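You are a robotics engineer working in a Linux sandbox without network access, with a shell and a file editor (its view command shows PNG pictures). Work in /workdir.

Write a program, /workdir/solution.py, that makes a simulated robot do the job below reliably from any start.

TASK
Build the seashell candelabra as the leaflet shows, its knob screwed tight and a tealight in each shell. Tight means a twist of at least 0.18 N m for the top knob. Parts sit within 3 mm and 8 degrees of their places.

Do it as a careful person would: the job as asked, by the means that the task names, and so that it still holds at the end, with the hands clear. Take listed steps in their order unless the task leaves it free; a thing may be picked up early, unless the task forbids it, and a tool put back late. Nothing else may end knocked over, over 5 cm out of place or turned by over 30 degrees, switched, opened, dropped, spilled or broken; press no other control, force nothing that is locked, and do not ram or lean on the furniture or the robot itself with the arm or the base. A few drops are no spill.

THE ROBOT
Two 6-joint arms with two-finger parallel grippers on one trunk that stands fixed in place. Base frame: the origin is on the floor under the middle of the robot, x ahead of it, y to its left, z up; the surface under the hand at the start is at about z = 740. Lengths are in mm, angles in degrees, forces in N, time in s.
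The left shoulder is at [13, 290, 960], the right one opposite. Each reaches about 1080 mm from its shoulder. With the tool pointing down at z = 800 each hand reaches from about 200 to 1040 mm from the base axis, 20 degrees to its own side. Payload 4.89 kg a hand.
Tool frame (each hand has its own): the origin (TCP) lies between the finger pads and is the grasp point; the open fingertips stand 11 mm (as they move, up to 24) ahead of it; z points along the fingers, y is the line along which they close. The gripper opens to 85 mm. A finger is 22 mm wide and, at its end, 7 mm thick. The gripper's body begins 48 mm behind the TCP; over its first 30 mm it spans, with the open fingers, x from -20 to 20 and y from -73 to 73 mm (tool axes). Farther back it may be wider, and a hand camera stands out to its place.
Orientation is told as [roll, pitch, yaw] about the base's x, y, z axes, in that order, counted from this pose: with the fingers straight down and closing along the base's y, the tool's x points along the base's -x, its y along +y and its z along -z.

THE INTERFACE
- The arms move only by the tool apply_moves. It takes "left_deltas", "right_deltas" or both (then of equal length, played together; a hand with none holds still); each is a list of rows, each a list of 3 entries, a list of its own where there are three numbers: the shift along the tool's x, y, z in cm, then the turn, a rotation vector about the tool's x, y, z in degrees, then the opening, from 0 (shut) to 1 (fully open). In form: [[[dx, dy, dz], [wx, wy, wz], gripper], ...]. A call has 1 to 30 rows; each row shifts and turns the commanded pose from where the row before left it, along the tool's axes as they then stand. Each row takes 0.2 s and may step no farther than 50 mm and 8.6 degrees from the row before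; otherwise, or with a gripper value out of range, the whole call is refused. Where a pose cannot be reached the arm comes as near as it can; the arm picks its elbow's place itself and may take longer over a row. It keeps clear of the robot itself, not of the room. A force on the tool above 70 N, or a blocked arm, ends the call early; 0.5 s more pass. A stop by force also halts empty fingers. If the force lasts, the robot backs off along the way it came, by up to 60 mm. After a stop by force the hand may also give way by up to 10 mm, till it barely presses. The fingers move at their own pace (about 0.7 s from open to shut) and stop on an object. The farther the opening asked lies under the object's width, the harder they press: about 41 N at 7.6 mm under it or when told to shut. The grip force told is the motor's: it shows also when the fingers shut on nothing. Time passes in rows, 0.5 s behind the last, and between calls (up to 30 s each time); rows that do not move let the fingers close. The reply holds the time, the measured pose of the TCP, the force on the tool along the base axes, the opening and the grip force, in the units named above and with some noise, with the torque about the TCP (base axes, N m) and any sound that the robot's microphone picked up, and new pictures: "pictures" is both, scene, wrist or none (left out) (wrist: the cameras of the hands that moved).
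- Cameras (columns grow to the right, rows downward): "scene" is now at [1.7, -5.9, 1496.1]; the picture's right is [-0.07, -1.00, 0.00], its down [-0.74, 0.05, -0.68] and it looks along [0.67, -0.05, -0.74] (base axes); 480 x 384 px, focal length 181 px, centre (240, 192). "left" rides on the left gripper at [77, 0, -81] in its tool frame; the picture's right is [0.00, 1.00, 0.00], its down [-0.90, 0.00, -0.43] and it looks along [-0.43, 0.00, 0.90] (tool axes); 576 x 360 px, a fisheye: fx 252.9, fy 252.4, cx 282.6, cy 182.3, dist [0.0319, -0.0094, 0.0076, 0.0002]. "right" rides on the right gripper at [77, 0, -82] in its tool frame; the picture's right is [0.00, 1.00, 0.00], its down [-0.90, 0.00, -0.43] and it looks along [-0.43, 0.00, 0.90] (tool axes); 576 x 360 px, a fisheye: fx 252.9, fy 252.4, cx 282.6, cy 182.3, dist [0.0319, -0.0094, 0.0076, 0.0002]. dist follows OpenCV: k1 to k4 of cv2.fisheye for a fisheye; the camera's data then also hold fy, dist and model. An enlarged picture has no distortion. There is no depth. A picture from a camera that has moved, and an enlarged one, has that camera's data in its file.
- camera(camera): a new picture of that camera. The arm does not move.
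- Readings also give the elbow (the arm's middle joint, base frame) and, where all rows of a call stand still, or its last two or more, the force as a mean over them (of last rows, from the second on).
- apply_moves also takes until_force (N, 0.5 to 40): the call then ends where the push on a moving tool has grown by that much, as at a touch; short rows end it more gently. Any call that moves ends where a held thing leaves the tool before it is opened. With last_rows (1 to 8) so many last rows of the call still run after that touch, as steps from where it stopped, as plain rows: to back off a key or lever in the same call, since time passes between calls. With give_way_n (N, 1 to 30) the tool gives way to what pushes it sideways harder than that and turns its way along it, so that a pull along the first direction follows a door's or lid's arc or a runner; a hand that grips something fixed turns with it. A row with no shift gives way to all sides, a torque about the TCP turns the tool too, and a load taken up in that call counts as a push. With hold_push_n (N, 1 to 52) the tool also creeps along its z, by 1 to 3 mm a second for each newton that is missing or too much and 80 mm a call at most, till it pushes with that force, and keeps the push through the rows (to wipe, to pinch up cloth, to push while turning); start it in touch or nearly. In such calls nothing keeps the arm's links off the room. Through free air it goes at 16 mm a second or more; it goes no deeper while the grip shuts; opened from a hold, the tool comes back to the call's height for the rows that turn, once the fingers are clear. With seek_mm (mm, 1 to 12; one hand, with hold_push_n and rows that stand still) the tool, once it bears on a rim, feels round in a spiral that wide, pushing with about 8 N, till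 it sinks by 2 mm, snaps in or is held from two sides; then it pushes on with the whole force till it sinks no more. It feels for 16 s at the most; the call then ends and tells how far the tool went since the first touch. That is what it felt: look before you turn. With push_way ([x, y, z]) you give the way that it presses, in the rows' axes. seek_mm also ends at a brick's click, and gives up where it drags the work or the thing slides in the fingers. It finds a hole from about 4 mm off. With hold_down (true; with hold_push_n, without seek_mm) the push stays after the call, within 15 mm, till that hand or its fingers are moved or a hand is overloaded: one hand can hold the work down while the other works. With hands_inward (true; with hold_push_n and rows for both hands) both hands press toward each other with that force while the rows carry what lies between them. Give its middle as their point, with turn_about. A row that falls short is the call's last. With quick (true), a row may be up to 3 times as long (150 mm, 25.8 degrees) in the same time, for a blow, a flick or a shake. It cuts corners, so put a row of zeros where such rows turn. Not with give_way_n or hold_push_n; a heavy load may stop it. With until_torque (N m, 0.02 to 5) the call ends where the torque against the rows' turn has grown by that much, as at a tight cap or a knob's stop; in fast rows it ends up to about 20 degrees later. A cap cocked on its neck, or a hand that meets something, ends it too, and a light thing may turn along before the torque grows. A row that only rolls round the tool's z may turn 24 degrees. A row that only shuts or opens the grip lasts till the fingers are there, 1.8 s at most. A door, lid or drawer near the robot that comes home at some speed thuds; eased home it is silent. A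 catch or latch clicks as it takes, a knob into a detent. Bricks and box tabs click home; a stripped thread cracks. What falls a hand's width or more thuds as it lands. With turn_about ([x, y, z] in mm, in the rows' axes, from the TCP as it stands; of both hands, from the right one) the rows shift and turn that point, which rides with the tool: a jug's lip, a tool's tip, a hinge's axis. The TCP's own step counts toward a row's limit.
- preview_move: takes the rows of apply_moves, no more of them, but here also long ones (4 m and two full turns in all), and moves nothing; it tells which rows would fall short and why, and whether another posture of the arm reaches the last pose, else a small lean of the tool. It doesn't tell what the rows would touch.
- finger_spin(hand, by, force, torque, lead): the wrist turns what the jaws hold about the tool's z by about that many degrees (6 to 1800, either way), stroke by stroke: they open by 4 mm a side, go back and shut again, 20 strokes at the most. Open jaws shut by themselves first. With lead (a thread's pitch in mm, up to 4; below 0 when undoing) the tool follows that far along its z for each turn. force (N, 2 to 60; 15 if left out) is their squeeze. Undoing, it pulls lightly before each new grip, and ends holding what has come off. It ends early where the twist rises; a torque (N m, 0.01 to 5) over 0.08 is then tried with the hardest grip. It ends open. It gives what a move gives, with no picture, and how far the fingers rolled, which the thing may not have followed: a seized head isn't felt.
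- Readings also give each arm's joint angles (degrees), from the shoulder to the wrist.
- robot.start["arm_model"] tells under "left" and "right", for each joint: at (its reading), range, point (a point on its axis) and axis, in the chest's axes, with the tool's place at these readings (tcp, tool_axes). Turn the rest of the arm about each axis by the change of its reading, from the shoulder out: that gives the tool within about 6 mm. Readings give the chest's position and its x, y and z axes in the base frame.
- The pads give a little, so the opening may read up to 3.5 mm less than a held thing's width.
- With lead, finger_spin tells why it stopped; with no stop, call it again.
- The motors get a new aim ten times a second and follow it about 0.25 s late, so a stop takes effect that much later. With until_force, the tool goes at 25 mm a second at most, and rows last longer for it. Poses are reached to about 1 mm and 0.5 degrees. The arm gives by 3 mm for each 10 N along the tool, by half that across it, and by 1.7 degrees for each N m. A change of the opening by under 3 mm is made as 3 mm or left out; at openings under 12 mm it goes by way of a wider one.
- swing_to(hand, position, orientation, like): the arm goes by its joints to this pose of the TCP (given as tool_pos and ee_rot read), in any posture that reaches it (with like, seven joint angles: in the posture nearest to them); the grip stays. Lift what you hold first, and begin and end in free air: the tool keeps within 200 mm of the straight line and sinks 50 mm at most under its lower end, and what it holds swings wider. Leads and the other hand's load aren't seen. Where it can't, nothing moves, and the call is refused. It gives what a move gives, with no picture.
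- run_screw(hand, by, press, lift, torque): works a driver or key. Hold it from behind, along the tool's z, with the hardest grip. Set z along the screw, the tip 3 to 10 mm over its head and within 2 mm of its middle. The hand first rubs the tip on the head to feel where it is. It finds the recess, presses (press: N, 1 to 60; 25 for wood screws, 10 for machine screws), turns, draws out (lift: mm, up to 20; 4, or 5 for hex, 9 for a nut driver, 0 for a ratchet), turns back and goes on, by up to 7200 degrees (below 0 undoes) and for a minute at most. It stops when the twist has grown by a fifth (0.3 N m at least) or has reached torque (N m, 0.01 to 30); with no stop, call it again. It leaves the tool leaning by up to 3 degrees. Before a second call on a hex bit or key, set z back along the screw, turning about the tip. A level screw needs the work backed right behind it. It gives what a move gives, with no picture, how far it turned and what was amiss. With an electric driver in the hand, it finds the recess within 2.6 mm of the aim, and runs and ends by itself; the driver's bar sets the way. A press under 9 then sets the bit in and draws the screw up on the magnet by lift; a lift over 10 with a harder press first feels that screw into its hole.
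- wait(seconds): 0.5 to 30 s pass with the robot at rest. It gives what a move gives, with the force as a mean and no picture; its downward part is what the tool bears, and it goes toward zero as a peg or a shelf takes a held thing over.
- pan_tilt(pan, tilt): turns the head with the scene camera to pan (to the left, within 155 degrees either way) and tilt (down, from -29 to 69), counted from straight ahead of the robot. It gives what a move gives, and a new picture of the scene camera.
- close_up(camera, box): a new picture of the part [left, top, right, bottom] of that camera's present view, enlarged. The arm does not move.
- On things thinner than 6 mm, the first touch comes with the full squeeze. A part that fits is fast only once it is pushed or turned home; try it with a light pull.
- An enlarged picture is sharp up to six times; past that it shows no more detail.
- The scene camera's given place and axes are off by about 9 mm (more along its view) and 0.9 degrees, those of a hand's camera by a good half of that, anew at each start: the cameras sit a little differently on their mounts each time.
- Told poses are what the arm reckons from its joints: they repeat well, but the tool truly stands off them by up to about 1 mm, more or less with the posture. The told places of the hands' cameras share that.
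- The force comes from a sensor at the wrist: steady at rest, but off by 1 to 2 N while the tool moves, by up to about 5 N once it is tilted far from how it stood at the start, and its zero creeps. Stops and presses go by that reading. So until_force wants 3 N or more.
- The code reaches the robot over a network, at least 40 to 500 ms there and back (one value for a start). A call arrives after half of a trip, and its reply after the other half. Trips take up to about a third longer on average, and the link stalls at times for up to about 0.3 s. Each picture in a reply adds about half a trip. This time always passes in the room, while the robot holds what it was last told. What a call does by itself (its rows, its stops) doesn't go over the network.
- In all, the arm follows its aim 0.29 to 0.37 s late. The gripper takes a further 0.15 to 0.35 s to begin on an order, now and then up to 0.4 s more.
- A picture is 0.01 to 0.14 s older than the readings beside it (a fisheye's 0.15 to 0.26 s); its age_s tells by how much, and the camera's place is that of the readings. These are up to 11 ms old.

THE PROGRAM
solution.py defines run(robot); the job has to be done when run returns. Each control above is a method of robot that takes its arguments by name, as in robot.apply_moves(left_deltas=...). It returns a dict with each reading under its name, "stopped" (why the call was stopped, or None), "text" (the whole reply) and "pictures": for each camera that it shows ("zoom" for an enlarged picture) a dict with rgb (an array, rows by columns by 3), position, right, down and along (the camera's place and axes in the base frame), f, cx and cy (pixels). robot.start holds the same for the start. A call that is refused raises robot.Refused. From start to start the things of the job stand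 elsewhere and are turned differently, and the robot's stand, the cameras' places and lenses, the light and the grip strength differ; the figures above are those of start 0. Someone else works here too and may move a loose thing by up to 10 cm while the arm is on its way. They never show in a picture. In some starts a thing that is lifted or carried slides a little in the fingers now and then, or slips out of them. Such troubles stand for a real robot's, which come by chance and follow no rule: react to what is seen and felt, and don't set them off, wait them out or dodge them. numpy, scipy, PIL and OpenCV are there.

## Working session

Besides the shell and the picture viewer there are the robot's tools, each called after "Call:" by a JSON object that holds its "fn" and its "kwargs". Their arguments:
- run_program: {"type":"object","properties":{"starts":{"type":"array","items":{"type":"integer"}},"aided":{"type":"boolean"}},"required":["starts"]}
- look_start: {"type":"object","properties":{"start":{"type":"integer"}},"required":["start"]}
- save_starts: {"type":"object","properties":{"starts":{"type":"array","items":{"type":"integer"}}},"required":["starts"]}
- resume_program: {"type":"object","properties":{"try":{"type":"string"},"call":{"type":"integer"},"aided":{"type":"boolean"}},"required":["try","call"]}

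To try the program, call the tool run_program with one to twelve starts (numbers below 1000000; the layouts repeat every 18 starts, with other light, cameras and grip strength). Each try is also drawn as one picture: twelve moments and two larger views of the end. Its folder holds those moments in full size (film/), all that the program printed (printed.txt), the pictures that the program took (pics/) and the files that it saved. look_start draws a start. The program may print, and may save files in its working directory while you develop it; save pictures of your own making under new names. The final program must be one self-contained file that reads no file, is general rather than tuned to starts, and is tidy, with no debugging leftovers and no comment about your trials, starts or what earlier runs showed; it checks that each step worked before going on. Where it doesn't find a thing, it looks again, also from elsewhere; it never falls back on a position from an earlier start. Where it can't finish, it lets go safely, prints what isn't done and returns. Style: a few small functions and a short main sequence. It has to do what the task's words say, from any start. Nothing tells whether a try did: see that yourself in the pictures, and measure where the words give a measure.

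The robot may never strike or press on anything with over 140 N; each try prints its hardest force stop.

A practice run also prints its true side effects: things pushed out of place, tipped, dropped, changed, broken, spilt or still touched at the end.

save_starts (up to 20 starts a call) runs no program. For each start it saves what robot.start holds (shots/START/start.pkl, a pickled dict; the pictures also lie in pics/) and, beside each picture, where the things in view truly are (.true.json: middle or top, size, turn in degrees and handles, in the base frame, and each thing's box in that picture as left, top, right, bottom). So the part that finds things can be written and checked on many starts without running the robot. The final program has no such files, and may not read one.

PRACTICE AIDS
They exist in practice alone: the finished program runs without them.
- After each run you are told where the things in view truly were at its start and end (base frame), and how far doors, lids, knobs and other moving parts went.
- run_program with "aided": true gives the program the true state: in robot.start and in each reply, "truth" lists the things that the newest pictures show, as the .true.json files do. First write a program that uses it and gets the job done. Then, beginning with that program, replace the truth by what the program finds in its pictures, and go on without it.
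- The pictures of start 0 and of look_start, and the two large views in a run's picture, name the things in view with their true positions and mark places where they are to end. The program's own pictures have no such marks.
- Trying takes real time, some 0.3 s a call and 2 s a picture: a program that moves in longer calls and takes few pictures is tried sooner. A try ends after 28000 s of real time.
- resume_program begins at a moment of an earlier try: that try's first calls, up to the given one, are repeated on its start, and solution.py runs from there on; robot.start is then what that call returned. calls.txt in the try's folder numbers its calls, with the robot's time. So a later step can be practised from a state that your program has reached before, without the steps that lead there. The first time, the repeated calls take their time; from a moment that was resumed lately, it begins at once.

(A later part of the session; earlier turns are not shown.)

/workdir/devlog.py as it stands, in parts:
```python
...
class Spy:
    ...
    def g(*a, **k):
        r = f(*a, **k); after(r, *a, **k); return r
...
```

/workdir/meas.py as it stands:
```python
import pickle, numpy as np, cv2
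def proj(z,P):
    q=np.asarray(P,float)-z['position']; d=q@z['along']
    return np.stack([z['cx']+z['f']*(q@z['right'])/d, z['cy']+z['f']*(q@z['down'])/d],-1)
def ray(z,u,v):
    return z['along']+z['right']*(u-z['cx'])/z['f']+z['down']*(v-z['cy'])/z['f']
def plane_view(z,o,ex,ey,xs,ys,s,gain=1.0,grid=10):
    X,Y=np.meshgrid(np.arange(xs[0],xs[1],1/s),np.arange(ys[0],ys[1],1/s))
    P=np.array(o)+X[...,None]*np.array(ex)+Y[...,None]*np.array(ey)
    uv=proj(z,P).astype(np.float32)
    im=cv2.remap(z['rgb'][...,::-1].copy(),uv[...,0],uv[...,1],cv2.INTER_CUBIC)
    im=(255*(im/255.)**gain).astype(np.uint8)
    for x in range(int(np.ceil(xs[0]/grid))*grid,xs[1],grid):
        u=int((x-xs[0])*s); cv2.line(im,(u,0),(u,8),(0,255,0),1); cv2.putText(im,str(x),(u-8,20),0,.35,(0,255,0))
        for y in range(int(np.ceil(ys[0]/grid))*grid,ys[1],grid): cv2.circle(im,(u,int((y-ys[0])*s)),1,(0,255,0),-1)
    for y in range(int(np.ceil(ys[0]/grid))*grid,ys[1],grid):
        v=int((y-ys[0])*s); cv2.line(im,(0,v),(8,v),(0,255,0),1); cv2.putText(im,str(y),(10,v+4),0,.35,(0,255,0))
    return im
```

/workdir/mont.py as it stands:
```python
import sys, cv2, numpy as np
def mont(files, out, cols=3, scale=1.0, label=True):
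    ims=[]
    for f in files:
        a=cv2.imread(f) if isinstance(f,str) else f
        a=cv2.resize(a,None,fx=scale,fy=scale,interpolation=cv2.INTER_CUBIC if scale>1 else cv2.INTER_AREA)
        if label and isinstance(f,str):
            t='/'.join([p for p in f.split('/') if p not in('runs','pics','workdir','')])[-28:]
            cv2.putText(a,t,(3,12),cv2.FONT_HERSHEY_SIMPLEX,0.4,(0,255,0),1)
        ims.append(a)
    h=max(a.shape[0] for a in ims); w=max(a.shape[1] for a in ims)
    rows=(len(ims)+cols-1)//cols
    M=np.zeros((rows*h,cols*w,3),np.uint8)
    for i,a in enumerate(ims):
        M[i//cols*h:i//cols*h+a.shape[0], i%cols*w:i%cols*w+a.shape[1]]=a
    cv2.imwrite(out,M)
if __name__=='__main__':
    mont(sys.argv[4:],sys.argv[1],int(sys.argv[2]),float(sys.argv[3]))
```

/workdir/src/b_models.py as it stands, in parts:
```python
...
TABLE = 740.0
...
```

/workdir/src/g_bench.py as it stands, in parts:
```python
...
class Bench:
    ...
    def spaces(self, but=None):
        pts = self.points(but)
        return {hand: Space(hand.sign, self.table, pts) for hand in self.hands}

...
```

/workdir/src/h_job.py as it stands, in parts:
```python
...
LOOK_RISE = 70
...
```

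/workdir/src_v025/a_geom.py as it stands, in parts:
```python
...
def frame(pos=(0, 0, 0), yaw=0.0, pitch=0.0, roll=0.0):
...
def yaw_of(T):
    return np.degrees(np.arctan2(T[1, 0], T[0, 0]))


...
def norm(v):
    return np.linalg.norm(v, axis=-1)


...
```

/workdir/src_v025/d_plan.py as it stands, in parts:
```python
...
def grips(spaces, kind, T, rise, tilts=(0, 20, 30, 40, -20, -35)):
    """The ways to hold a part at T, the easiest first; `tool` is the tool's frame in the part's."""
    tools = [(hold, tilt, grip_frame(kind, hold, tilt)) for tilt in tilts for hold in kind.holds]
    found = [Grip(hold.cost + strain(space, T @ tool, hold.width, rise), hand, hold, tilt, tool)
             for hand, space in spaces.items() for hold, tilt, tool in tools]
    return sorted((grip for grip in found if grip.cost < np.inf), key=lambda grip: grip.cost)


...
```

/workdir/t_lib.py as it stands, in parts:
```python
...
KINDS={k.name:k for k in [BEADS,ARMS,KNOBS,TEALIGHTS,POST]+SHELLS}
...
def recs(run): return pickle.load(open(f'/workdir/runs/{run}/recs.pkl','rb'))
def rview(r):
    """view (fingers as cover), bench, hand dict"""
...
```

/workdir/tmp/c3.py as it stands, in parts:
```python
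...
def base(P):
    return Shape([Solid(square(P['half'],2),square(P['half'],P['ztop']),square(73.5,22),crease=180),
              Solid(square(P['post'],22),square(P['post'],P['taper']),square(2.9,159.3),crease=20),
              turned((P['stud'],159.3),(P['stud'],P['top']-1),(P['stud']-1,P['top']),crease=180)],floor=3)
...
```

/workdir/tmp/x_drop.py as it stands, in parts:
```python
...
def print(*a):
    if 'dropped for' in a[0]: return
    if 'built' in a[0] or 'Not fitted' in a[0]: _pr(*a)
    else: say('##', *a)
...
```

Call:
{"fn": "run_program", "kwargs": {"starts": [400,402,404,406,409,410,412,413], "aided": true}}

```text
start 400: the program ran to its end; ended at 1119 s after 405 calls; force stops 0; side effects: none; picture: runs/029_start400/film.png
truly, at the start (base frame, mm): candelabra base middle [616.0, -110.0, 826.0], turned -90.0 degrees; spacer bead middle [405.0, 199.0, 750.0], turned 142.0 degrees; driftwood arm middle [398.0, -99.0, 751.0], turned -128.0 degrees; shell dish middle [708.0, -236.0, 750.0], turned -106.0 degrees; tealight middle [765.0, -450.0, 748.0], turned -126.0 degrees; spacer bead middle [496.0, 333.0, 750.0], turned 52.0 degrees; driftwood arm middle [582.0, 61.0, 751.0], turned 71.0 degrees; shell dish middle [524.0, -399.0, 750.0], turned -154.0 degrees; tealight middle [559.0, -299.0, 748.0], turned 97.0 degrees; spacer bead middle [712.0, 7.0, 750.0], turned -172.0 degrees; driftwood arm middle [837.0, 186.0, 751.0], turned 148.0 degrees; shell dish middle [645.0, -383.0, 750.0], turned 18.0 degrees; tealight middle [724.0, -335.0, 748.0], turned 88.0 degrees; spacer bead middle [451.0, 138.0, 750.0], turned -15.0 degrees; driftwood arm middle [778.0, 327.0, 751.0], turned 17.0 degrees; shell dish middle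 [601.0, -507.0, 750.0], turned 42.0 degrees
truly, at the end (base frame, mm): candelabra base middle [616.0, -110.0, 826.0], turned -90.0 degrees; spacer bead middle [615.0, -110.0, 772.0], turned 142.0 degrees; driftwood arm middle [615.0, -152.0, 828.0], turned -91.0 degrees; shell dish middle [723.0, -306.0, 758.0], turned 155.0 degrees; tealight middle [765.0, -450.0, 748.0], turned -126.0 degrees; spacer bead middle [616.0, -110.0, 842.0], turned 127.0 degrees; driftwood arm middle [616.0, -68.0, 898.0], turned 90.0 degrees; shell dish middle [524.0, -399.0, 750.0], turned -154.0 degrees; tealight middle [559.0, -299.0, 748.0], turned 97.0 degrees; spacer bead middle [615.0, -110.0, 877.0], turned 157.0 degrees; driftwood arm middle [574.0, -110.0, 793.0], turned 180.0 degrees; shell dish middle [645.0, -383.0, 750.0], turned 18.0 degrees; tealight middle [725.0, -338.0, 748.0], turned 87.0 degrees; spacer bead middle [617.0, -110.0, 807.0], turned -15.0 degrees; driftwood arm middle [658.0, -111.0, 863.0], turned -1.0 degrees; shell dish middle [601.0, -507.0, 750.0], turned 42.0 degrees
fitting the purple shell failed. Not fitted: purple shell, orange shell, pink shell, white shell, tealight, te

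start 402: the program ran to its end; ended at 1102 s after 336 calls; force stops 0; side effects: none; picture: runs/029_start402/film.png
truly, at the start (base frame, mm): candelabra base middle [635.0, -25.0, 826.0], turned -96.0 degrees; spacer bead middle [834.0, 212.0, 750.0], turned 7.0 degrees; driftwood arm middle [652.0, 314.0, 751.0], turned 58.0 degrees; shell dish middle [550.0, -221.0, 750.0], turned 88.0 degrees; tealight middle [694.0, -518.0, 748.0], turned 90.0 degrees; spacer bead middle [736.0, 295.0, 750.0], turned 122.0 degrees; driftwood arm middle [1042.0, 362.0, 751.0], turned -1.0 degrees; shell dish middle [803.0, -321.0, 750.0], turned 146.0 degrees; tealight middle [705.0, -184.0, 748.0], turned -22.0 degrees; spacer bead middle [802.0, 295.0, 750.0], turned 74.0 degrees; driftwood arm middle [600.0, 200.0, 751.0], turned 167.0 degrees; shell dish middle [642.0, -421.0, 750.0], turned 8.0 degrees; tealight middle [789.0, -479.0, 748.0], turned 169.0 degrees; spacer bead middle [572.0, 265.0, 750.0], turned 121.0 degrees; driftwood arm middle [805.0, 69.0, 751.0], turned 77.0 degrees; shell dish middle [837.0, -220.0, 750.0], turned -12.0 degrees
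truly, at the end (base frame, mm): candelabra base middle [635.0, -25.0, 826.0], turned -96.0 degrees; driftwood arm middle [677.0, -29.0, 863.0], turned -6.0 degrees; shell dish middle [538.0, -64.0, 763.0], turned -47.0 degrees; tealight middle [694.0, -518.0, 748.0], turned 90.0 degrees; spacer bead middle [635.0, -25.0, 877.0], turned 126.0 degrees; driftwood arm middle [640.0, 17.0, 898.0], turned 83.0 degrees; shell dish middle [803.0, -321.0, 750.0], turned 146.0 degrees; tealight middle [705.0, -184.0, 748.0], turned -22.0 degrees; spacer bead middle [636.0, -24.0, 842.0], turned 128.0 degrees; driftwood arm middle [594.0, -20.0, 793.0], turned 174.0 degrees; shell dish middle [642.0, -421.0, 750.0], turned 8.0 degrees; tealight middle [789.0, -479.0, 748.0], turned 169.0 degrees; spacer bead middle [636.0, -25.0, 807.0], turned 114.0 degrees; driftwood arm middle [631.0, -66.0, 828.0], turned -96.0 degrees; shell dish middle [837.0, -220.0, 750.0], turned -12.0 degrees; tealight middle [1046.0, -337.0, 748.0], turned -31.0 degrees
fitting the purple shell failed. Not fitted: purple shell, orange shell, pink shell, white shell, tealight, te

start 404: the program ran to its end; ended at 728 s after 255 calls; force stops 0; side effects: none; picture: runs/029_start404/film.png
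truly, at the start (base frame, mm): candelabra base middle [605.0, -13.0, 826.0], turned -87.0 degrees; spacer bead middle [548.0, 111.0, 750.0], turned 70.0 degrees; driftwood arm middle [469.0, 94.0, 751.0], turned 79.0 degrees; shell dish middle [465.0, -46.0, 750.0], turned 110.0 degrees; tealight middle [697.0, -358.0, 748.0], turned -51.0 degrees; spacer bead middle [779.0, 302.0, 750.0], turned -55.0 degrees; driftwood arm middle [625.0, 250.0, 751.0], turned -152.0 degrees; shell dish middle [679.0, -203.0, 750.0], turned -82.0 degrees; tealight middle [827.0, -275.0, 748.0], turned 135.0 degrees; spacer bead middle [487.0, 246.0, 750.0], turned 40.0 degrees; driftwood arm middle [786.0, 243.0, 751.0], turned -6.0 degrees; shell dish middle [551.0, -183.0, 750.0], turned 56.0 degrees; tealight middle [930.0, -428.0, 748.0], turned -148.0 degrees; spacer bead middle [572.0, 422.0, 750.0], turned -19.0 degrees; driftwood arm middle [882.0, 342.0, 751.0], turned -169.0 degrees; shell dish middle [488.0, -272.0, 750.0], turned -87.0 degrees
truly, at the end (base frame, mm): candelabra base middle [605.0, -13.0, 826.0], turned -87.0 degrees; spacer bead middle [605.0, -13.0, 842.0], turned -172.0 degrees; driftwood arm middle [647.0, -11.0, 862.0], turned 3.0 degrees; shell dish middle [465.0, -46.0, 750.0], turned 110.0 degrees; tealight middle [697.0, -358.0, 748.0], turned -51.0 degrees; spacer bead middle [605.0, -13.0, 877.0], turned -112.0 degrees; driftwood arm middle [607.0, -55.0, 828.0], turned -88.0 degrees; shell dish middle [679.0, -203.0, 750.0], turned -82.0 degrees; tealight middle [827.0, -275.0, 748.0], turned 135.0 degrees; spacer bead middle [606.0, -13.0, 772.0], turned 43.0 degrees; driftwood arm middle [619.0, 150.0, 755.0], turned -12.0 degrees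; shell dish middle [551.0, -183.0, 750.0], turned 56.0 degrees; tealight middle [930.0, -428.0, 748.0], turned -148.0 degrees; spacer bead middle [605.0, -13.0, 807.0], turned -31.0 degrees; driftwood arm middle [563.0, -15.0, 793.0], turned -177.0 degrees; shell dish middle [488.0, -272.0, 750.0], turned -87.0 degrees
fitting the arm failed. Not fitted: arm, knob, purple shell, orange shell, pink shell, white shell, tealight,

start 406: the program ran to its end; ended at 1603 s after 633 calls; force stops 0; side effects: none; picture: runs/029_start406/film.png
truly, at the start (base frame, mm): candelabra base middle [726.0, -73.0, 826.0], turned 78.0 degrees; spacer bead middle [848.0, 13.0, 750.0], turned 97.0 degrees; driftwood arm middle [646.0, 361.0, 751.0], turned -104.0 degrees; shell dish middle [967.0, -351.0, 750.0], turned 141.0 degrees; tealight middle [604.0, -438.0, 748.0], turned -57.0 degrees; spacer bead middle [922.0, 357.0, 750.0], turned 137.0 degrees; driftwood arm middle [818.0, 138.0, 751.0], turned 51.0 degrees; shell dish middle [635.0, -236.0, 750.0], turned 40.0 degrees; tealight middle [687.0, -440.0, 748.0], turned 174.0 degrees; spacer bead middle [1024.0, 225.0, 750.0], turned 130.0 degrees; driftwood arm middle [642.0, 214.0, 751.0], turned -19.0 degrees; shell dish middle [740.0, -235.0, 750.0], turned 9.0 degrees; tealight middle [866.0, -519.0, 748.0], turned -3.0 degrees; spacer bead middle [900.0, 270.0, 750.0], turned 81.0 degrees; driftwood arm middle [817.0, 339.0, 751.0], turned -60.0 degrees; shell dish middle [776.0, -347.0, 750.0], turned 149.0 degrees
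truly, at the end (base frame, mm): candelabra base middle [717.0, -17.0, 826.0], turned 76.0 degrees; spacer bead middle [716.0, -17.0, 877.0], turned -158.0 degrees; driftwood arm middle [676.0, -6.0, 793.0], turned 165.0 degrees; shell dish middle [633.0, 5.0, 807.0], turned 166.0 degrees; tealight middle [696.0, -100.0, 853.0], turned 4.0 degrees; spacer bead middle [716.0, -17.0, 807.0], turned 107.0 degrees; driftwood arm middle [727.0, 24.0, 898.0], turned 75.0 degrees; shell dish middle [696.0, -102.0, 842.0], turned -104.0 degrees; tealight middle [798.0, -39.0, 888.0], turned 144.0 degrees; spacer bead middle [717.0, -17.0, 842.0], turned -154.0 degrees; driftwood arm middle [757.0, -28.0, 863.0], turned -15.0 degrees; shell dish middle [801.0, -39.0, 877.0], turned -14.0 degrees; tealight middle [737.0, 66.0, 923.0], turned 73.0 degrees; driftwood arm middle [707.0, -58.0, 828.0], turned -104.0 degrees; shell dish middle [738.0, 68.0, 912.0], turned 76.0 degrees; tealight middle [635.0, 5.0, 818.0], turned 156.0 degrees
The candelabra is built.

start 409: the program ran to its end; ended at 1682 s after 580 calls; force stops 0; side effects: none; picture: runs/029_start409/film.png
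truly, at the start (base frame, mm): candelabra base middle [807.0, -14.0, 826.0], turned 75.0 degrees; spacer bead middle [745.0, 195.0, 750.0], turned -129.0 degrees; driftwood arm middle [642.0, 139.0, 751.0], turned -79.0 degrees; shell dish middle [813.0, -205.0, 750.0], turned -92.0 degrees; tealight middle [1011.0, -291.0, 748.0], turned 10.0 degrees; spacer bead middle [879.0, 340.0, 750.0], turned 75.0 degrees; driftwood arm middle [605.0, 317.0, 751.0], turned -161.0 degrees; shell dish middle [713.0, -225.0, 750.0], turned -132.0 degrees; tealight middle [876.0, -498.0, 748.0], turned -20.0 degrees; spacer bead middle [821.0, 500.0, 750.0], turned -115.0 degrees; driftwood arm middle [827.0, 353.0, 751.0], turned -89.0 degrees; shell dish middle [1041.0, -398.0, 750.0], turned 51.0 degrees; tealight middle [628.0, -40.0, 748.0], turned -112.0 degrees; spacer bead middle [718.0, 424.0, 750.0], turned -4.0 degrees; driftwood arm middle [881.0, 226.0, 751.0], turned -96.0 degrees; shell dish middle [821.0, -344.0, 750.0], turned 1.0 degrees
truly, at the end (base frame, mm): candelabra base middle [807.0, -14.0, 826.0], turned 75.0 degrees; spacer bead middle [807.0, -15.0, 807.0], turned -130.0 degrees; driftwood arm middle [818.0, 26.0, 898.0], turned 75.0 degrees; shell dish middle [723.0, 8.0, 807.0], turned 165.0 degrees; tealight middle [1011.0, -291.0, 748.0], turned 10.0 degrees; spacer bead middle [807.0, -15.0, 877.0], turned 59.0 degrees; driftwood arm middle [767.0, -3.0, 793.0], turned 165.0 degrees; shell dish middle [783.0, -98.0, 842.0], turned -105.0 degrees; tealight middle [876.0, -498.0, 748.0], turned -20.0 degrees; spacer bead middle [807.0, -14.0, 842.0], turned 123.0 degrees; driftwood arm middle [847.0, -26.0, 863.0], turned -16.0 degrees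; shell dish middle [891.0, -38.0, 877.0], turned -13.0 degrees; tealight middle [625.0, -49.0, 748.0], turned -137.0 degrees; spacer bead middle [806.0, -14.0, 772.0], turned -20.0 degrees; driftwood arm middle [795.0, -55.0, 828.0], turned -106.0 degrees; shell dish middle [901.0, -73.0, 750.0], turned -57.0 degrees
fitting the white shell failed. Not fitted: white shell, tealight, tealight, tealight, tealight.

start 410: the program ran to its end; ended at 985 s after 350 calls; force stops 0; side effects: none; picture: runs/029_start410/film.png
truly, at the start (base frame, mm): candelabra base middle [783.0, -1.0, 826.0], turned -91.0 degrees; spacer bead middle [737.0, 235.0, 750.0], turned 50.0 degrees; driftwood arm middle [931.0, 383.0, 751.0], turned -3.0 degrees; shell dish middle [799.0, -153.0, 750.0], turned 20.0 degrees; tealight middle [545.0, -223.0, 748.0], turned -106.0 degrees; spacer bead middle [695.0, 298.0, 750.0], turned 50.0 degrees; driftwood arm middle [564.0, 134.0, 751.0], turned 159.0 degrees; shell dish middle [538.0, -20.0, 750.0], turned -134.0 degrees; tealight middle [666.0, -103.0, 748.0], turned 135.0 degrees; spacer bead middle [547.0, 258.0, 750.0], turned 147.0 degrees; driftwood arm middle [709.0, 393.0, 751.0], turned 42.0 degrees; shell dish middle [963.0, -314.0, 750.0], turned 116.0 degrees; tealight middle [871.0, -366.0, 748.0], turned -66.0 degrees; spacer bead middle [857.0, 290.0, 750.0], turned 21.0 degrees; driftwood arm middle [933.0, 489.0, 751.0], turned 15.0 degrees; shell dish middle [735.0, -337.0, 750.0], turned -98.0 degrees
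truly, at the end (base frame, mm): candelabra base middle [783.0, -1.0, 826.0], turned -91.0 degrees; spacer bead middle [784.0, -1.0, 878.0], turned 45.0 degrees; driftwood arm middle [825.0, -1.0, 862.0], turned 0.0 degrees; shell dish middle [799.0, -153.0, 750.0], turned 20.0 degrees; tealight middle [545.0, -223.0, 748.0], turned -106.0 degrees; spacer bead middle [784.0, -1.0, 842.0], turned -141.0 degrees; driftwood arm middle [741.0, -1.0, 793.0], turned 180.0 degrees; shell dish middle [538.0, -20.0, 750.0], turned -134.0 degrees; tealight middle [666.0, -103.0, 748.0], turned 135.0 degrees; spacer bead middle [783.0, -1.0, 807.0], turned 146.0 degrees; driftwood arm middle [783.0, -43.0, 828.0], turned -90.0 degrees; shell dish middle [963.0, -314.0, 750.0], turned 116.0 degrees; tealight middle [871.0, -366.0, 748.0], turned -66.0 degrees; spacer bead middle [783.0, 0.0, 772.0], turned 18.0 degrees; driftwood arm middle [1037.0, 248.0, 751.0], turned -23.0 degrees; shell dish middle [735.0, -337.0, 750.0], turned -98.0 degrees
fitting the arm failed. Not fitted: arm, knob, purple shell, orange shell, pink shell, white shell, tealight,

start 412: the program ran to its end; ended at 871 s after 290 calls; force stops 0; side effects: none; picture: runs/029_start412/film.png
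truly, at the start (base frame, mm): candelabra base middle [462.0, -15.0, 826.0], turned 108.0 degrees; spacer bead middle [659.0, 395.0, 750.0], turned -21.0 degrees; driftwood arm middle [656.0, 150.0, 751.0], turned 8.0 degrees; shell dish middle [372.0, -191.0, 750.0], turned -123.0 degrees; tealight middle [535.0, -404.0, 748.0], turned -33.0 degrees; spacer bead middle [593.0, 207.0, 750.0], turned -172.0 degrees; driftwood arm middle [490.0, 435.0, 751.0], turned 34.0 degrees; shell dish middle [469.0, -201.0, 750.0], turned -10.0 degrees; tealight middle [677.0, -153.0, 748.0], turned 159.0 degrees; spacer bead middle [857.0, 267.0, 750.0], turned -47.0 degrees; driftwood arm middle [720.0, 303.0, 751.0], turned -131.0 degrees; shell dish middle [630.0, -285.0, 750.0], turned -120.0 degrees; tealight middle [725.0, -461.0, 748.0], turned 86.0 degrees; spacer bead middle [626.0, 95.0, 750.0], turned -1.0 degrees; driftwood arm middle [471.0, 143.0, 751.0], turned -145.0 degrees; shell dish middle [725.0, -378.0, 750.0], turned -151.0 degrees
truly, at the end (base frame, mm): candelabra base middle [462.0, -15.0, 826.0], turned 108.0 degrees; spacer bead middle [462.0, -14.0, 772.0], turned 1.0 degrees; driftwood arm middle [422.0, -27.0, 793.0], turned -162.0 degrees; shell dish middle [372.0, -191.0, 750.0], turned -123.0 degrees; tealight middle [535.0, -404.0, 748.0], turned -33.0 degrees; spacer bead middle [591.0, 208.0, 750.0], turned -173.0 degrees; driftwood arm middle [475.0, -55.0, 827.0], turned -72.0 degrees; shell dish middle [469.0, -201.0, 750.0], turned -10.0 degrees; tealight middle [677.0, -153.0, 748.0], turned 159.0 degrees; spacer bead middle [462.0, -15.0, 843.0], turned -57.0 degrees; driftwood arm middle [605.0, 228.0, 748.0], turned -57.0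 degrees; shell dish middle [630.0, -285.0, 750.0], turned -120.0 degrees; tealight middle [725.0, -461.0, 748.0], turned 86.0 degrees; spacer bead middle [462.0, -14.0, 807.0], turned 19.0 degrees; driftwood arm middle [618.0, -2.0, 797.0], turned 122.0 degrees; shell dish middle [725.0, -378.0, 750.0], turned -151.0 degrees
fitting the arm failed. Not fitted: arm, bead, arm, knob, purple shell, orange shell, pink shell, white shell,

start 413: the program ran to its end; ended at 952 s after 345 calls; force stops 0; side effects: none; picture: runs/029_start413/film.png
truly, at the start (base frame, mm): candelabra base middle [744.0, -27.0, 826.0], turned -83.0 degrees; spacer bead middle [838.0, 410.0, 750.0], turned 113.0 degrees; driftwood arm middle [690.0, 167.0, 751.0], turned -21.0 degrees; shell dish middle [553.0, -235.0, 750.0], turned 170.0 degrees; tealight middle [674.0, -380.0, 748.0], turned 44.0 degrees; spacer bead middle [644.0, 465.0, 750.0], turned 109.0 degrees; driftwood arm middle [444.0, 103.0, 751.0], turned -133.0 degrees; shell dish middle [761.0, -359.0, 750.0], turned 131.0 degrees; tealight middle [463.0, -260.0, 748.0], turned 125.0 degrees; spacer bead middle [911.0, 301.0, 750.0], turned -159.0 degrees; driftwood arm middle [582.0, 264.0, 751.0], turned -6.0 degrees; shell dish middle [899.0, -323.0, 750.0], turned 61.0 degrees; tealight middle [625.0, -245.0, 748.0], turned -23.0 degrees; spacer bead middle [734.0, 275.0, 750.0], turned 126.0 degrees; driftwood arm middle [584.0, 42.0, 751.0], turned 167.0 degrees; shell dish middle [593.0, -34.0, 750.0], turned -84.0 degrees
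truly, at the end (base frame, mm): candelabra base middle [744.0, -27.0, 826.0], turned -83.0 degrees; spacer bead middle [744.0, -27.0, 807.0], turned 119.0 degrees; driftwood arm middle [793.0, 75.0, 748.0], turned -18.0 degrees; shell dish middle [553.0, -235.0, 750.0], turned 170.0 degrees; tealight middle [674.0, -380.0, 748.0], turned 44.0 degrees; spacer bead middle [744.0, -27.0, 772.0], turned 115.0 degrees; driftwood arm middle [703.0, -32.0, 793.0], turned -173.0 degrees; shell dish middle [761.0, -359.0, 750.0], turned 131.0 degrees; tealight middle [463.0, -260.0, 748.0], turned 125.0 degrees; spacer bead middle [744.0, -27.0, 842.0], turned -35.0 degrees; driftwood arm middle [786.0, -21.0, 862.0], turned 7.0 degrees; shell dish middle [899.0, -323.0, 750.0], turned 61.0 degrees; tealight middle [625.0, -245.0, 748.0], turned -23.0 degrees; spacer bead middle [745.0, -27.0, 877.0], turned 132.0 degrees; driftwood arm middle [750.0, -69.0, 828.0], turned -83.0 degrees; shell dish middle [593.0, -34.0, 750.0], turned -84.0 degrees
fitting the arm failed. Not fitted: arm, knob, purple shell, orange shell, pink shell, white shell, tealight,
```

```bash
cd /workdir; for d in runs/029_start*; do echo "== $d"; grep "DROP\|have \|##\|END" $d/log.txt | sed 's/\[ *\([0-9]*\)| *[0-9]*\]/\1/; s/ from \[.*\]//; s/have .* truth/truth/; s/(\([0-9]*\), \(-*[0-9]*\), 7[0-9]*, 0),* *//g; s/fitting the //' | cut -c1-110 | tr '\n' ';' | sed 's/  */ /g'; echo; done
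```

```text
== runs/029_start400
239 DROP arm turned -63;244 truth [];286 DROP arm turned 45;294 truth [];429 DROP arm turned 41;434 truth [];476 DROP arm turned 36;481 truth [];617 DROP arm turned 66;623 truth [];916 DROP purple shell turned -82;922 truth [(724, -307, 758, 162), ];956 ## purple shell: the right hand did not arrive: stopped in row 8 (right hand): the force on the tool chang;962 truth [(724, -307, 758, 162), ];996 ## purple shell: the right hand did not arrive: stopped in row 9 (right hand): the force on the tool chang;1001 truth [(723, -307, 758, 162), ];1035 ## purple shell: the right hand did not arrive: stopped in row 8 (right hand): the force on the tool chan;1040 truth [(723, -307, 758, 162), ];1074 ## purple shell: the right hand did not arrive: stopped in row 8 (right hand): the force on the tool chan;1080 truth [(723, -306, 758, 162), ];1114 ## purple shell: the right hand did not arrive: stopped in row 9 (right hand): the force on the tool chan;1114 ## purple shell failed. Not fitted: purple shell, orange shell, pink shell, white shell, tealight, tealig;1119 END built 9;
== runs/029_start402
350 DROP arm turned -38;355 truth [(609, 175, 755, 90), ];583 DROP arm turned 30;590 truth [];943 DROP purple shell turned 58;950 truth [(538, -64, 763, 150), ];972 ## purple shell: no purple shell can be reached;980 truth [(538, -64, 763, 150), ];1003 ## purple shell: no purple shell can be reached;1011 truth [(538, -64, 763, 150), ];1034 ## purple shell: no purple shell can be reached;1042 truth [(538, -64, 763, 150), ];1064 ## purple shell: no purple shell can be reached;1072 truth [(538, -64, 763, 150), ];1094 ## purple shell: no purple shell can be reached;1094 ## purple shell failed. Not fitted: purple shell, orange shell, pink shell, white shell, tealight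, tealig;1102 END built 9;
== runs/029_start404
192 ## bead: the fingers did not close on it;473 DROP arm turned 31;478 truth [];524 DROP arm turned -43;530 truth [(619, 150, 755, 90)];563 ## arm: no arm can be reached;571 truth [(619, 150, 755, 90)];600 ## arm: no arm can be reached;608 truth [(619, 150, 755, 90)];641 ## arm: no arm can be reached;649 truth [(619, 150, 755, 90)];680 ## arm: no arm can be reached;687 truth [(619, 150, 755, 90)];719 ## arm: no arm can be reached;719 ## arm failed. Not fitted: arm, knob, purple shell, orange shell, pink shell, white shell, tealight, teali;728 END built 7;
== runs/029_start406
25 ## measuring the cameras: the hand's camera does not show the base where it was;114 DROP bead turned -35;120 truth [(760, 204, 750, 180)];542 DROP arm turned 32;547 truth [];983 DROP purple shell turned 66;989 truth [(533, -116, 750, 179), ];1070 truth [];1203 DROP pink shell turned 68;1208 truth [(783, -253, 750, 179), ];1268 truth [];1302 DROP pink shell turned -82;1308 truth [(586, -230, 750, 179), ];1380 truth [];1599 ## The candelabra is built.;1603 END built 17;
== runs/029_start409
222 DROP arm turned -38;228 truth [];278 DROP arm turned -77;285 truth [];537 DROP arm turned 36;542 truth [];588 DROP arm turned -31;593 truth [(577, -98, 748, 175)];808 DROP knob turned 64;814 truth [];1280 DROP white shell turned 39;1285 truth [];1324 DROP white shell turned 46;1330 truth [(901, -73, 750, 179)];1330 ## white shell: no white shell can be reached;1330 truth [(901, -73, 750, 179)];1372 ## white shell: no white shell can be reached;1380 truth [(901, -73, 750, 179)];1481 ## white shell: it does not lie where it was seen;1486 truth [(901, -73, 750, 179)];1578 ## white shell: it does not lie where it was seen;1584 truth [(901, -73, 750, 179)];1676 ##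 white shell: it does not lie where it was seen;1676 ## white shell failed. Not fitted: white shell, tealight, tealight, tealight, tealight.;1682 END built 12;
== runs/029_start410
219 ## arm: the left hand was stopped on its way up: stopped in row 6 (left hand): the held thing left the too;223 truth [];268 DROP arm turned 35;273 truth [];318 DROP arm turned 32;323 truth [(777, 292, 748, 175), ];497 DROP bead turned -37;504 truth [];598 DROP arm turned 49;604 truth [];652 DROP arm turned 47;658 truth [(1035, 246, 753, 3)];694 ## arm: the left hand did not arrive: stopped in row 7 (left hand): the force on the tool changed by as mu;701 truth [(1036, 247, 753, 3)];849 ## arm: no arm can be reached;853 truth [];853 ## arm: no arm can be reached;853 truth [];853 ## arm: no arm can be reached;853 truth [];853 ## arm: no arm can be reached;853 truth [];853 ## arm: no arm can be reached;853 ## arm failed. Not fitted: arm, knob, purple shell, orange shell, pink shell, white shell, tealight, teali;853 END built 7;
== runs/029_start412
142 DROP arm turned -63;147 truth [];192 DROP arm turned -34;197 truth [(605, 228, 748, 175), ];458 DROP arm turned -50;465 truth [(605, 228, 748, 175), ];512 DROP arm turned 50;517 truth [(605, 228, 748, 175), (426, 97, 748, 175)];654 ## arm: the fingers did not close on it;660 truth [(605, 228, 748, 175), (618, -1, 797, 90)];706 ## arm: it does not lie where it was seen;715 truth [(605, 228, 748, 175), (618, -2, 797, 90)];758 ## arm: no arm can be reached;767 truth [(605, 228, 748, 175), (618, -2, 797, 90)];810 ## arm: no arm can be reached;819 truth [(605, 228, 748, 175), (618, -2, 797, 90)];862 ## arm: no arm can be reached;862 ## arm failed. Not fitted: arm, bead, arm, knob, purple shell, orange shell, pink shell, white shell, teal;871 END built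 5;
== runs/029_start413
183 DROP bead turned -51;191 truth [(894, 229, 750, 180), ];280 DROP arm turned 62;285 truth [(731, 213, 748, 175), ];330 DROP arm turned 60;336 truth [(793, 75, 748, 175), (731, 213, 748, 175), ];547 DROP arm turned -69;552 truth [(793, 75, 748, 175), (558, 55, 748, 175)];675 DROP arm turned -48;680 truth [(793, 75, 748, 175), ];785 ## arm: no arm can be reached;789 truth [(793, 75, 748, 175)];789 ## arm: no arm can be reached;789 truth [(793, 75, 748, 175)];789 ## arm: no arm can be reached;789 truth [(793, 75, 748, 175)];789 ## arm: no arm can be reached;789 truth [(793, 75, 748, 175)];943 ## arm: it does not lie where it was seen;943 ## arm failed. Not fitted: arm, knob, purple shell, orange shell, pink shell, white shell, tealight, teali;951 END built 7;
```

```bash
cd /workdir; cat > tmp/g5.py <<'E'
import sys; sys.path.insert(0,'/workdir')
from t_lib import *
class H:
    def __init__(s,sign): s.sign=sign; s.side='left' if sign>0 else 'right'
for run,near,kns in (('029_start404',(619,150),('arm3','arm4')),('029_start413',(793,75),('arm2',)),('029_start412',(605,228),('arm2',)),('029_start412',(618,-2),('arm1',)),('029_start409',(901,-73),('white shell1',)),('029_start410',(1037,248),('arm',))):
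    R=recs(run); r=R[-1]; v,b,h=rview(r); b.hands=[H(1),H(-1)]; b.loose=[p for p in b.loose if p.kind.name!=KINDS[kns[0]].name]
    t=[t for q in R[::-1] for t in q['truth'] if kns[0].rstrip('1234').split()[-1] in t['name'] and norm(np.array(t['centre'][:2])-near)<8][0]
    print(run,t,'base',b.base[:2,3].round(),round(yaw_of(b.base)),'leaflet',b.leaflet[:2,3].round(),len(b.built))
    print('  near',[(p.kind.name,p.T[:2,3].round()) for p in b.loose if norm(p.T[:2,3]-near)<130])
    for kn in kns:
      for e in (0,180):
        T=frame([*t['centre'][:2],TABLE],t['yaw']+e); k=KINDS[kn]
        print('  ',kn,e,[(g.hand.side,round(float(g.hold[0])),g.hold[1],g.tilt,round(g.cost)) for g in grips(b.spaces(),k,T,LOOK_RISE)][:4])
E
python3 tmp/g5.py; for k in 404 412 413; do echo == $k; grep -v "base 0\|survey" runs/029_start$k/log.txt | tail -45 | awk '!/locate/ || $0 ~ / 0\.[5-9][0-9] d/' | cut -c1-170 | tail -18; done
```

```text
029_start404 {'name': 'driftwood arm', 'centre': [619.0, 150.0, 755.0], 'size': [114.0, 30.0, 23.0], 'yaw': -12.0, 'tilt': 90, 'foot_top_z': [739.0, 770.0]} base [605. -13.] 3 leaflet [804.  -9.] 7
  near [('knob', array([619., 125.]))]
   arm3 0 []
   arm3 180 []
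   arm4 0 []
   arm4 180 []
029_start413 {'name': 'driftwood arm', 'centre': [793.0, 75.0, 748.0], 'size': [114.0, 30.0, 23.0], 'yaw': -18.0, 'tilt': 175, 'foot_top_z': [732.0, 764.0]} base [744. -27.] 7 leaflet [895. -33.] 7
  near []
   arm2 0 []
   arm2 180 []
029_start412 {'name': 'driftwood arm', 'centre': [605.0, 228.0, 748.0], 'size': [114.0, 30.0, 23.0], 'yaw': -57.0, 'tilt': 175, 'foot_top_z': [732.0, 764.0]} base [461. -15.] 18 leaflet [784.   1.] 5
  near [('bead', array([590., 209.])), ('knob', array([532., 310.]))]
   arm2 0 []
   arm2 180 []
029_start412 {'name': 'driftwood arm', 'centre': [618.0, -2.0, 797.0], 'size': [114.0, 30.0, 23.0], 'yaw': 122.0, 'tilt': 90, 'foot_top_z': [740.0, 854.0]} base [461. -15.] 18 leaflet [784.   1.] 5
  near []
   arm1 0 [('right', 0, 0, 0, 1), ('left', 0, 180, 0, 1), ('right', 0, 180, 0, 1), ('right', 0, 0, 20, 2)]
   arm1 180 [('left', 0, 0, 0, 0), ('right', 0, 0, 0, 0), ('left', 0, 0, 20, 1), ('right', 0, 0, 20, 1)]
029_start409 {'name': 'shell dish', 'centre': [901.0, -73.0, 750.0], 'size': [54.0, 56.0, 20.0], 'yaw': -57.0, 'tilt': 179, 'foot_top_z': [739.0, 760.0]} base [806. -16.] -16 leaflet [965. -19.] 12
  near []
   white shell1 0 []
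   white shell1 180 []
029_start410 {'name': 'driftwood arm', 'centre': [1037.0, 248.0, 751.0], 'size': [114.0, 30.0, 23.0], 'yaw': -23.0, 'tilt': 0, 'foot_top_z': [740.0, 763.0]} base [783.  -1.] 0 leaflet [919.  19.] 7
  near []
   arm 0 []
   arm 180 []
== 404
[ 641| 936] ## fitting the arm: no arm can be reached
[ 649| 993]   have [('arm', 608, 158)] truth [(619, 150, 755, 90)]
[ 649| 995] step 7 arm at [607.9 158.5] left (42.5, 200) tilt 0 cost 50.1 restage [540. 240.]
[ 680|1000]   locate arm1 0.52 d [ 7.2 -7.9  0. ] -87.1 | err [-3.9  0.6  1. ] yaw 93 tilt 90
[ 680|1001]   locate arm3 0.64 d [11.7 -5.   0. ] 0.3 | err [0.6 3.5 1. ] yaw -180 tilt 90
[ 680|1002]   locate arm3 0.64 d [12. -4.  0.] 179.6 | err [0.9 4.4 1. ] yaw -0 tilt 90
[ 680|1002]   locate arm4 0.69 d [12. -4.  0.] 0.3 | err [0.9 4.5 1. ] yaw -180 tilt 90
[ 680|1002]   locate arm4 0.61 d [17.9 -5.6  0. ] 180.0 | err [6.8 2.9 1. ] yaw -0 tilt 90
[ 680|1002] ## fitting the arm: no arm can be reached
[ 687|1063]   have [('arm', 608, 158)] truth [(619, 150, 755, 90)]
[ 687|1063] step 7 arm at [607.9 158.5] left (42.5, 200) tilt 0 cost 50.1 restage [540. 240.]
[ 719|1071]   locate arm3 0.66 d [12.  -5.2  0. ] -0.1 | err [1.  3.2 1. ] yaw 180 tilt 90
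[ 719|1071]   locate arm3 0.63 d [ 8.7 -3.2  0. ] 179.7 | err [-2.3  5.2  1. ] yaw -0 tilt 90
[ 719|1071]   locate arm4 0.70 d [12.2 -4.   0. ] 0.2 | err [1.1 4.5 1. ] yaw -180 tilt 90
[ 719|1072]   locate arm4 0.62 d [21.  -6.1  0. ] -179.6 | err [9.9 2.3 1. ] yaw 0 tilt 90
[ 719|1072] ## fitting the arm: no arm can be reached
[ 719|1072] ## fitting the arm failed. Not fitted: arm, knob, purple shell, orange shell, pink shell, white shell, tealight, tealight, tealight, tealight.
[ 728|1077] END built 7
== 412
[ 758|1318]   locate arm 0.59 d [-3.6 -3.   0. ] -3.9 | err [0.4 0.3 8. ] yaw 1 tilt 175
[ 758|1323]   locate arm2 0.70 d [-4.  -3.6  0. ] 175.4 | err [-0.  -0.4  8. ] yaw -180 tilt 175
[ 758|1327] ## fitting the arm: no arm can be reached
[ 767|1549]   have [('arm', 609, 231)] truth [(605, 228, 748, 175), (618, -2, 797, 90)]
[ 805|1554]   NOT SEATED
[ 805|1557] step 5 arm at [608.9 231.3] left (42.5, 20) tilt 0 cost 50.2 restage [660.  80.]
[ 810|1562]   locate arm 0.60 d [-3.4 -2.9  0. ] -4.0 | err [0.5 0.4 8. ] yaw 1 tilt 175
[ 810|1568]   locate arm2 0.70 d [-3.7 -3.7  0. ] 175.4 | err [ 0.3 -0.4  8. ] yaw -180 tilt 175
[ 810|1572] ## fitting the arm: no arm can be reached
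[ 819|1830]   have [('arm', 609, 231)] truth [(605, 228, 748, 175), (618, -2, 797, 90)]
[ 857|1835]   NOT SEATED
[ 857|1836] step 5 arm at [608.9 231.3] left (42.5, 20) tilt 0 cost 50.2 restage [660.  80.]
[ 862|1840]   locate arm 0.59 d [-3.5 -2.9  0. ] -4.1 | err [0.4 0.4 8. ] yaw 1 tilt 175
[ 862|1843]   locate arm2 0.70 d [-3.7 -3.7  0. ] 175.3 | err [ 0.2 -0.4  8. ] yaw -180 tilt 175
[ 862|1845] ## fitting the arm: no arm can be reached
[ 862|1845] ## fitting the arm failed. Not fitted: arm, bead, arm, knob, purple shell, orange shell, pink shell, white shell, tealight, tealight, tealight, tealight.
[ 871|1850] END built 5
== 413
[ 767|1088]   load 0.74>0.76  d [0.8 0.1 0. ] pitch 0.1 | err [ 0.2 -0.4  0.5] yaw -126 tilt 0
[ 781|1111]   ease side [-0.4 -0.4] 23.4 3.1 0.1[0,0,1]!
[ 785|1118]   locate bead 0.85 d [ 1.1 -0.2  0. ] 0.0 | err [ 0.6 -0.9  1. ] yaw -35 tilt 3
[ 785|1118] ## fitting the arm: no arm can be reached
[ 789|1224]   have [('arm2', 793, 75)] truth [(793, 75, 748, 175)]
[ 789|1224] ## fitting the arm: no arm can be reached
[ 789|1363]   have [('arm3', 795, 74)] truth [(793, 75, 748, 175)]
[ 789|1363] ## fitting the arm: no arm can be reached
[ 789|1555]   have [('arm4', 782, 76)] truth [(793, 75, 748, 175)]
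[ 789|1556] ## fitting the arm: no arm can be reached
[ 789|1767]   have [('arm3', 828, 68)] truth [(793, 75, 748, 175)]
[ 789|1768] step 7 arm3 at [827.8  68.4] left (-15, 180) tilt 0 cost 52.1 restage [540. 120.]
[ 933|1774]   locate arm1 0.57 d [-18.6   4.8   0. ] 81.0 | err [16.3 -1.8  8. ] yaw -89 tilt 175
[ 933|1776]   locate arm1 0.59 d [-19.   -2.1   0. ] -98.7 | err [15.8 -8.7  8. ] yaw 91 tilt 175
[ 933|1782] step 7 arm1 at [808.8  66.3] left (np.float64(0.0), 0) tilt 0 cost 1.9 restage [580.  80.]
[ 943|1800] ## fitting the arm: it does not lie where it was seen
[ 943|1800] ## fitting the arm failed. Not fitted: arm, knob, purple shell, orange shell, pink shell, white shell, tealight, tealight, tealight, tealight.
[ 951|1805] END built 7
```

```bash
cd /workdir && grep -n "" runs/029_start412/log.txt | awk -F'[][|]' '$2>=560 && $2<=706' | grep -v "base 0\|survey" | awk '!/locate/ || $0 ~ / 0\.[5-9][0-9] d/' | cut -c1-165 | head -40; echo; grep -c "arm1 at" runs/02[69]_start*/log.txt | tr '\n' ' '; grep -A14 "step . arm1 at" runs/029_start402/log.txt | awk '!/locate/ || $0 ~ / 0\.[6-9][0-9] d/' | cut -c1-150 | head -12
```

```text
132:[ 563| 858]   locate arm 0.68 d [0.2 0.5 0. ] -179.7 | err [-0.1  0.3  8. ] yaw 1 tilt 175
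135:[ 563| 860]   locate arm2 0.80 d [-0.5 -0.3  0. ] 0.0 | err [-0.8 -0.5  8. ] yaw -180 tilt 175
141:[ 578| 874]   took, opening 16.0 pinch 47.8
142:[ 588| 885]   ease side [ 0.2 -0.2] 3.1 -0.1[0,0,1]!
143:[ 592| 889] step 5 arm2 at [660.  40.] left (np.float64(7.222277233616379), 0) tilt 40 cost 2.2 
145:[ 595| 894]   locate arm 0.53 d [ 3.  -2.2  0. ] 179.9 | err [ 3.  -2.2  8. ] yaw -0 tilt 175
148:[ 595| 899]   locate arm2 0.74 d [-0.7 -0.2  0. ] 0.0 | err [-0.7 -0.2  8. ] yaw -180 tilt 175
154:[ 610| 916]   took, opening 16.0 pinch 48.5
155:[ 620| 928]   ease side [-0.1 -1. ] 2.5 1.1!
156:[ 624| 933] step 5 arm at [608.9 231.3] left (42.5, 20) tilt 0 cost 50.2 restage [460. 200.]
157:[ 628| 938]   locate arm 0.60 d [-3.5 -2.7  0. ] -4.1 | err [0.5 0.5 8. ] yaw 1 tilt 175
162:[ 628| 941]   locate arm2 0.71 d [-3.6 -3.6  0. ] 175.4 | err [ 0.3 -0.3  8. ] yaw -180 tilt 175
167:[ 628| 944] step 5 arm1 at [620.   0.] left (np.float64(0.0), 0) tilt 0 cost 0.2 restage [620.   0.]
170:[ 640| 955]   locate arm1 0.67 d [-1.2 -0.9  0. ] -0.3 | err [0.8 0.1 0. ] yaw 180 tilt 90
171:[ 640| 955]   locate arm1 0.59 d [4.7 2.6 0. ] -179.7 | err [6.7 3.6 0. ] yaw 0 tilt 90
178:[ 654| 968] ## fitting the arm: the fingers did not close on it
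181:[ 660|1125]   have [('arm', 609, 231), ('arm2', 659, 0)] truth [(605, 228, 748, 175), (618, -1, 797, 90)]
182:[ 660|1126] step 5 arm at [608.9 231.3] left (42.5, 20) tilt 0 cost 50.2 restage [460. 200.]
183:[ 698|1131]   locate arm 0.60 d [-3.4 -2.9  0. ] -4.2 | err [0.5 0.4 8. ] yaw 1 tilt 175
188:[ 698|1134]   locate arm2 0.68 d [-3.6 -3.6  0. ] 175.3 | err [ 0.3 -0.3  8. ] yaw -180 tilt 175
193:[ 698|1136] step 5 arm2 at [658.9   0.3] left (np.float64(7.222277233616379), 180) tilt 0 cost 1.0 restage [660.   0.]
204:[ 706|1147] ## fitting the arm: it does not lie where it was seen

runs/026_start400/log.txt:0 runs/026_start401/log.txt:12 runs/026_start402/log.txt:1 runs/026_start404/log.txt:1 runs/026_start406/log.txt:0 runs/026_start409/log.txt:0 runs/026_start410/log.txt:2 runs/026_start412/log.txt:3 runs/029_start400/log.txt:0 runs/029_start402/log.txt:1 runs/029_start404/log.txt:0 runs/029_start406/log.txt:0 runs/029_start409/log.txt:1 runs/029_start410/log.txt:1 runs/029_start412/log.txt:1 runs/029_start413/log.txt:3 [ 426| 555] step 5 arm1 at [620. 160.] left (np.float64(0.0), 0) tilt 40 cost 3.2 
[ 433| 562]   locate arm1 0.74 d [ 0.6 -0.6  0. ] 1.0 | err [0.6 0.4 0. ] yaw -179 tilt 90
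[ 433| 563]   locate arm1 0.71 d [0.5 6.3 0. ] -178.7 | err [0.5 7.3 0. ] yaw 1 tilt 90
[ 449| 576]   took, opening 16.0 pinch 44.9
[ 467| 598]   ease side [-0.1 -0.2] 3.2[0,0,2] 3.3[0,0,1]! 3.2[0,0,3] 3.2[-1,0,6] 3.2[-2,0,9] 3.2[0,0,12]
[ 472| 602] step 5 arm at [620. 200.] left (-7, 0) tilt 0 cost 0.0 
[ 475| 605]   locate arm 0.80 d [ 0.5 -0.7  0. ] -0.6 | err [0.5 0.3 0. ] yaw 0 tilt 0
```

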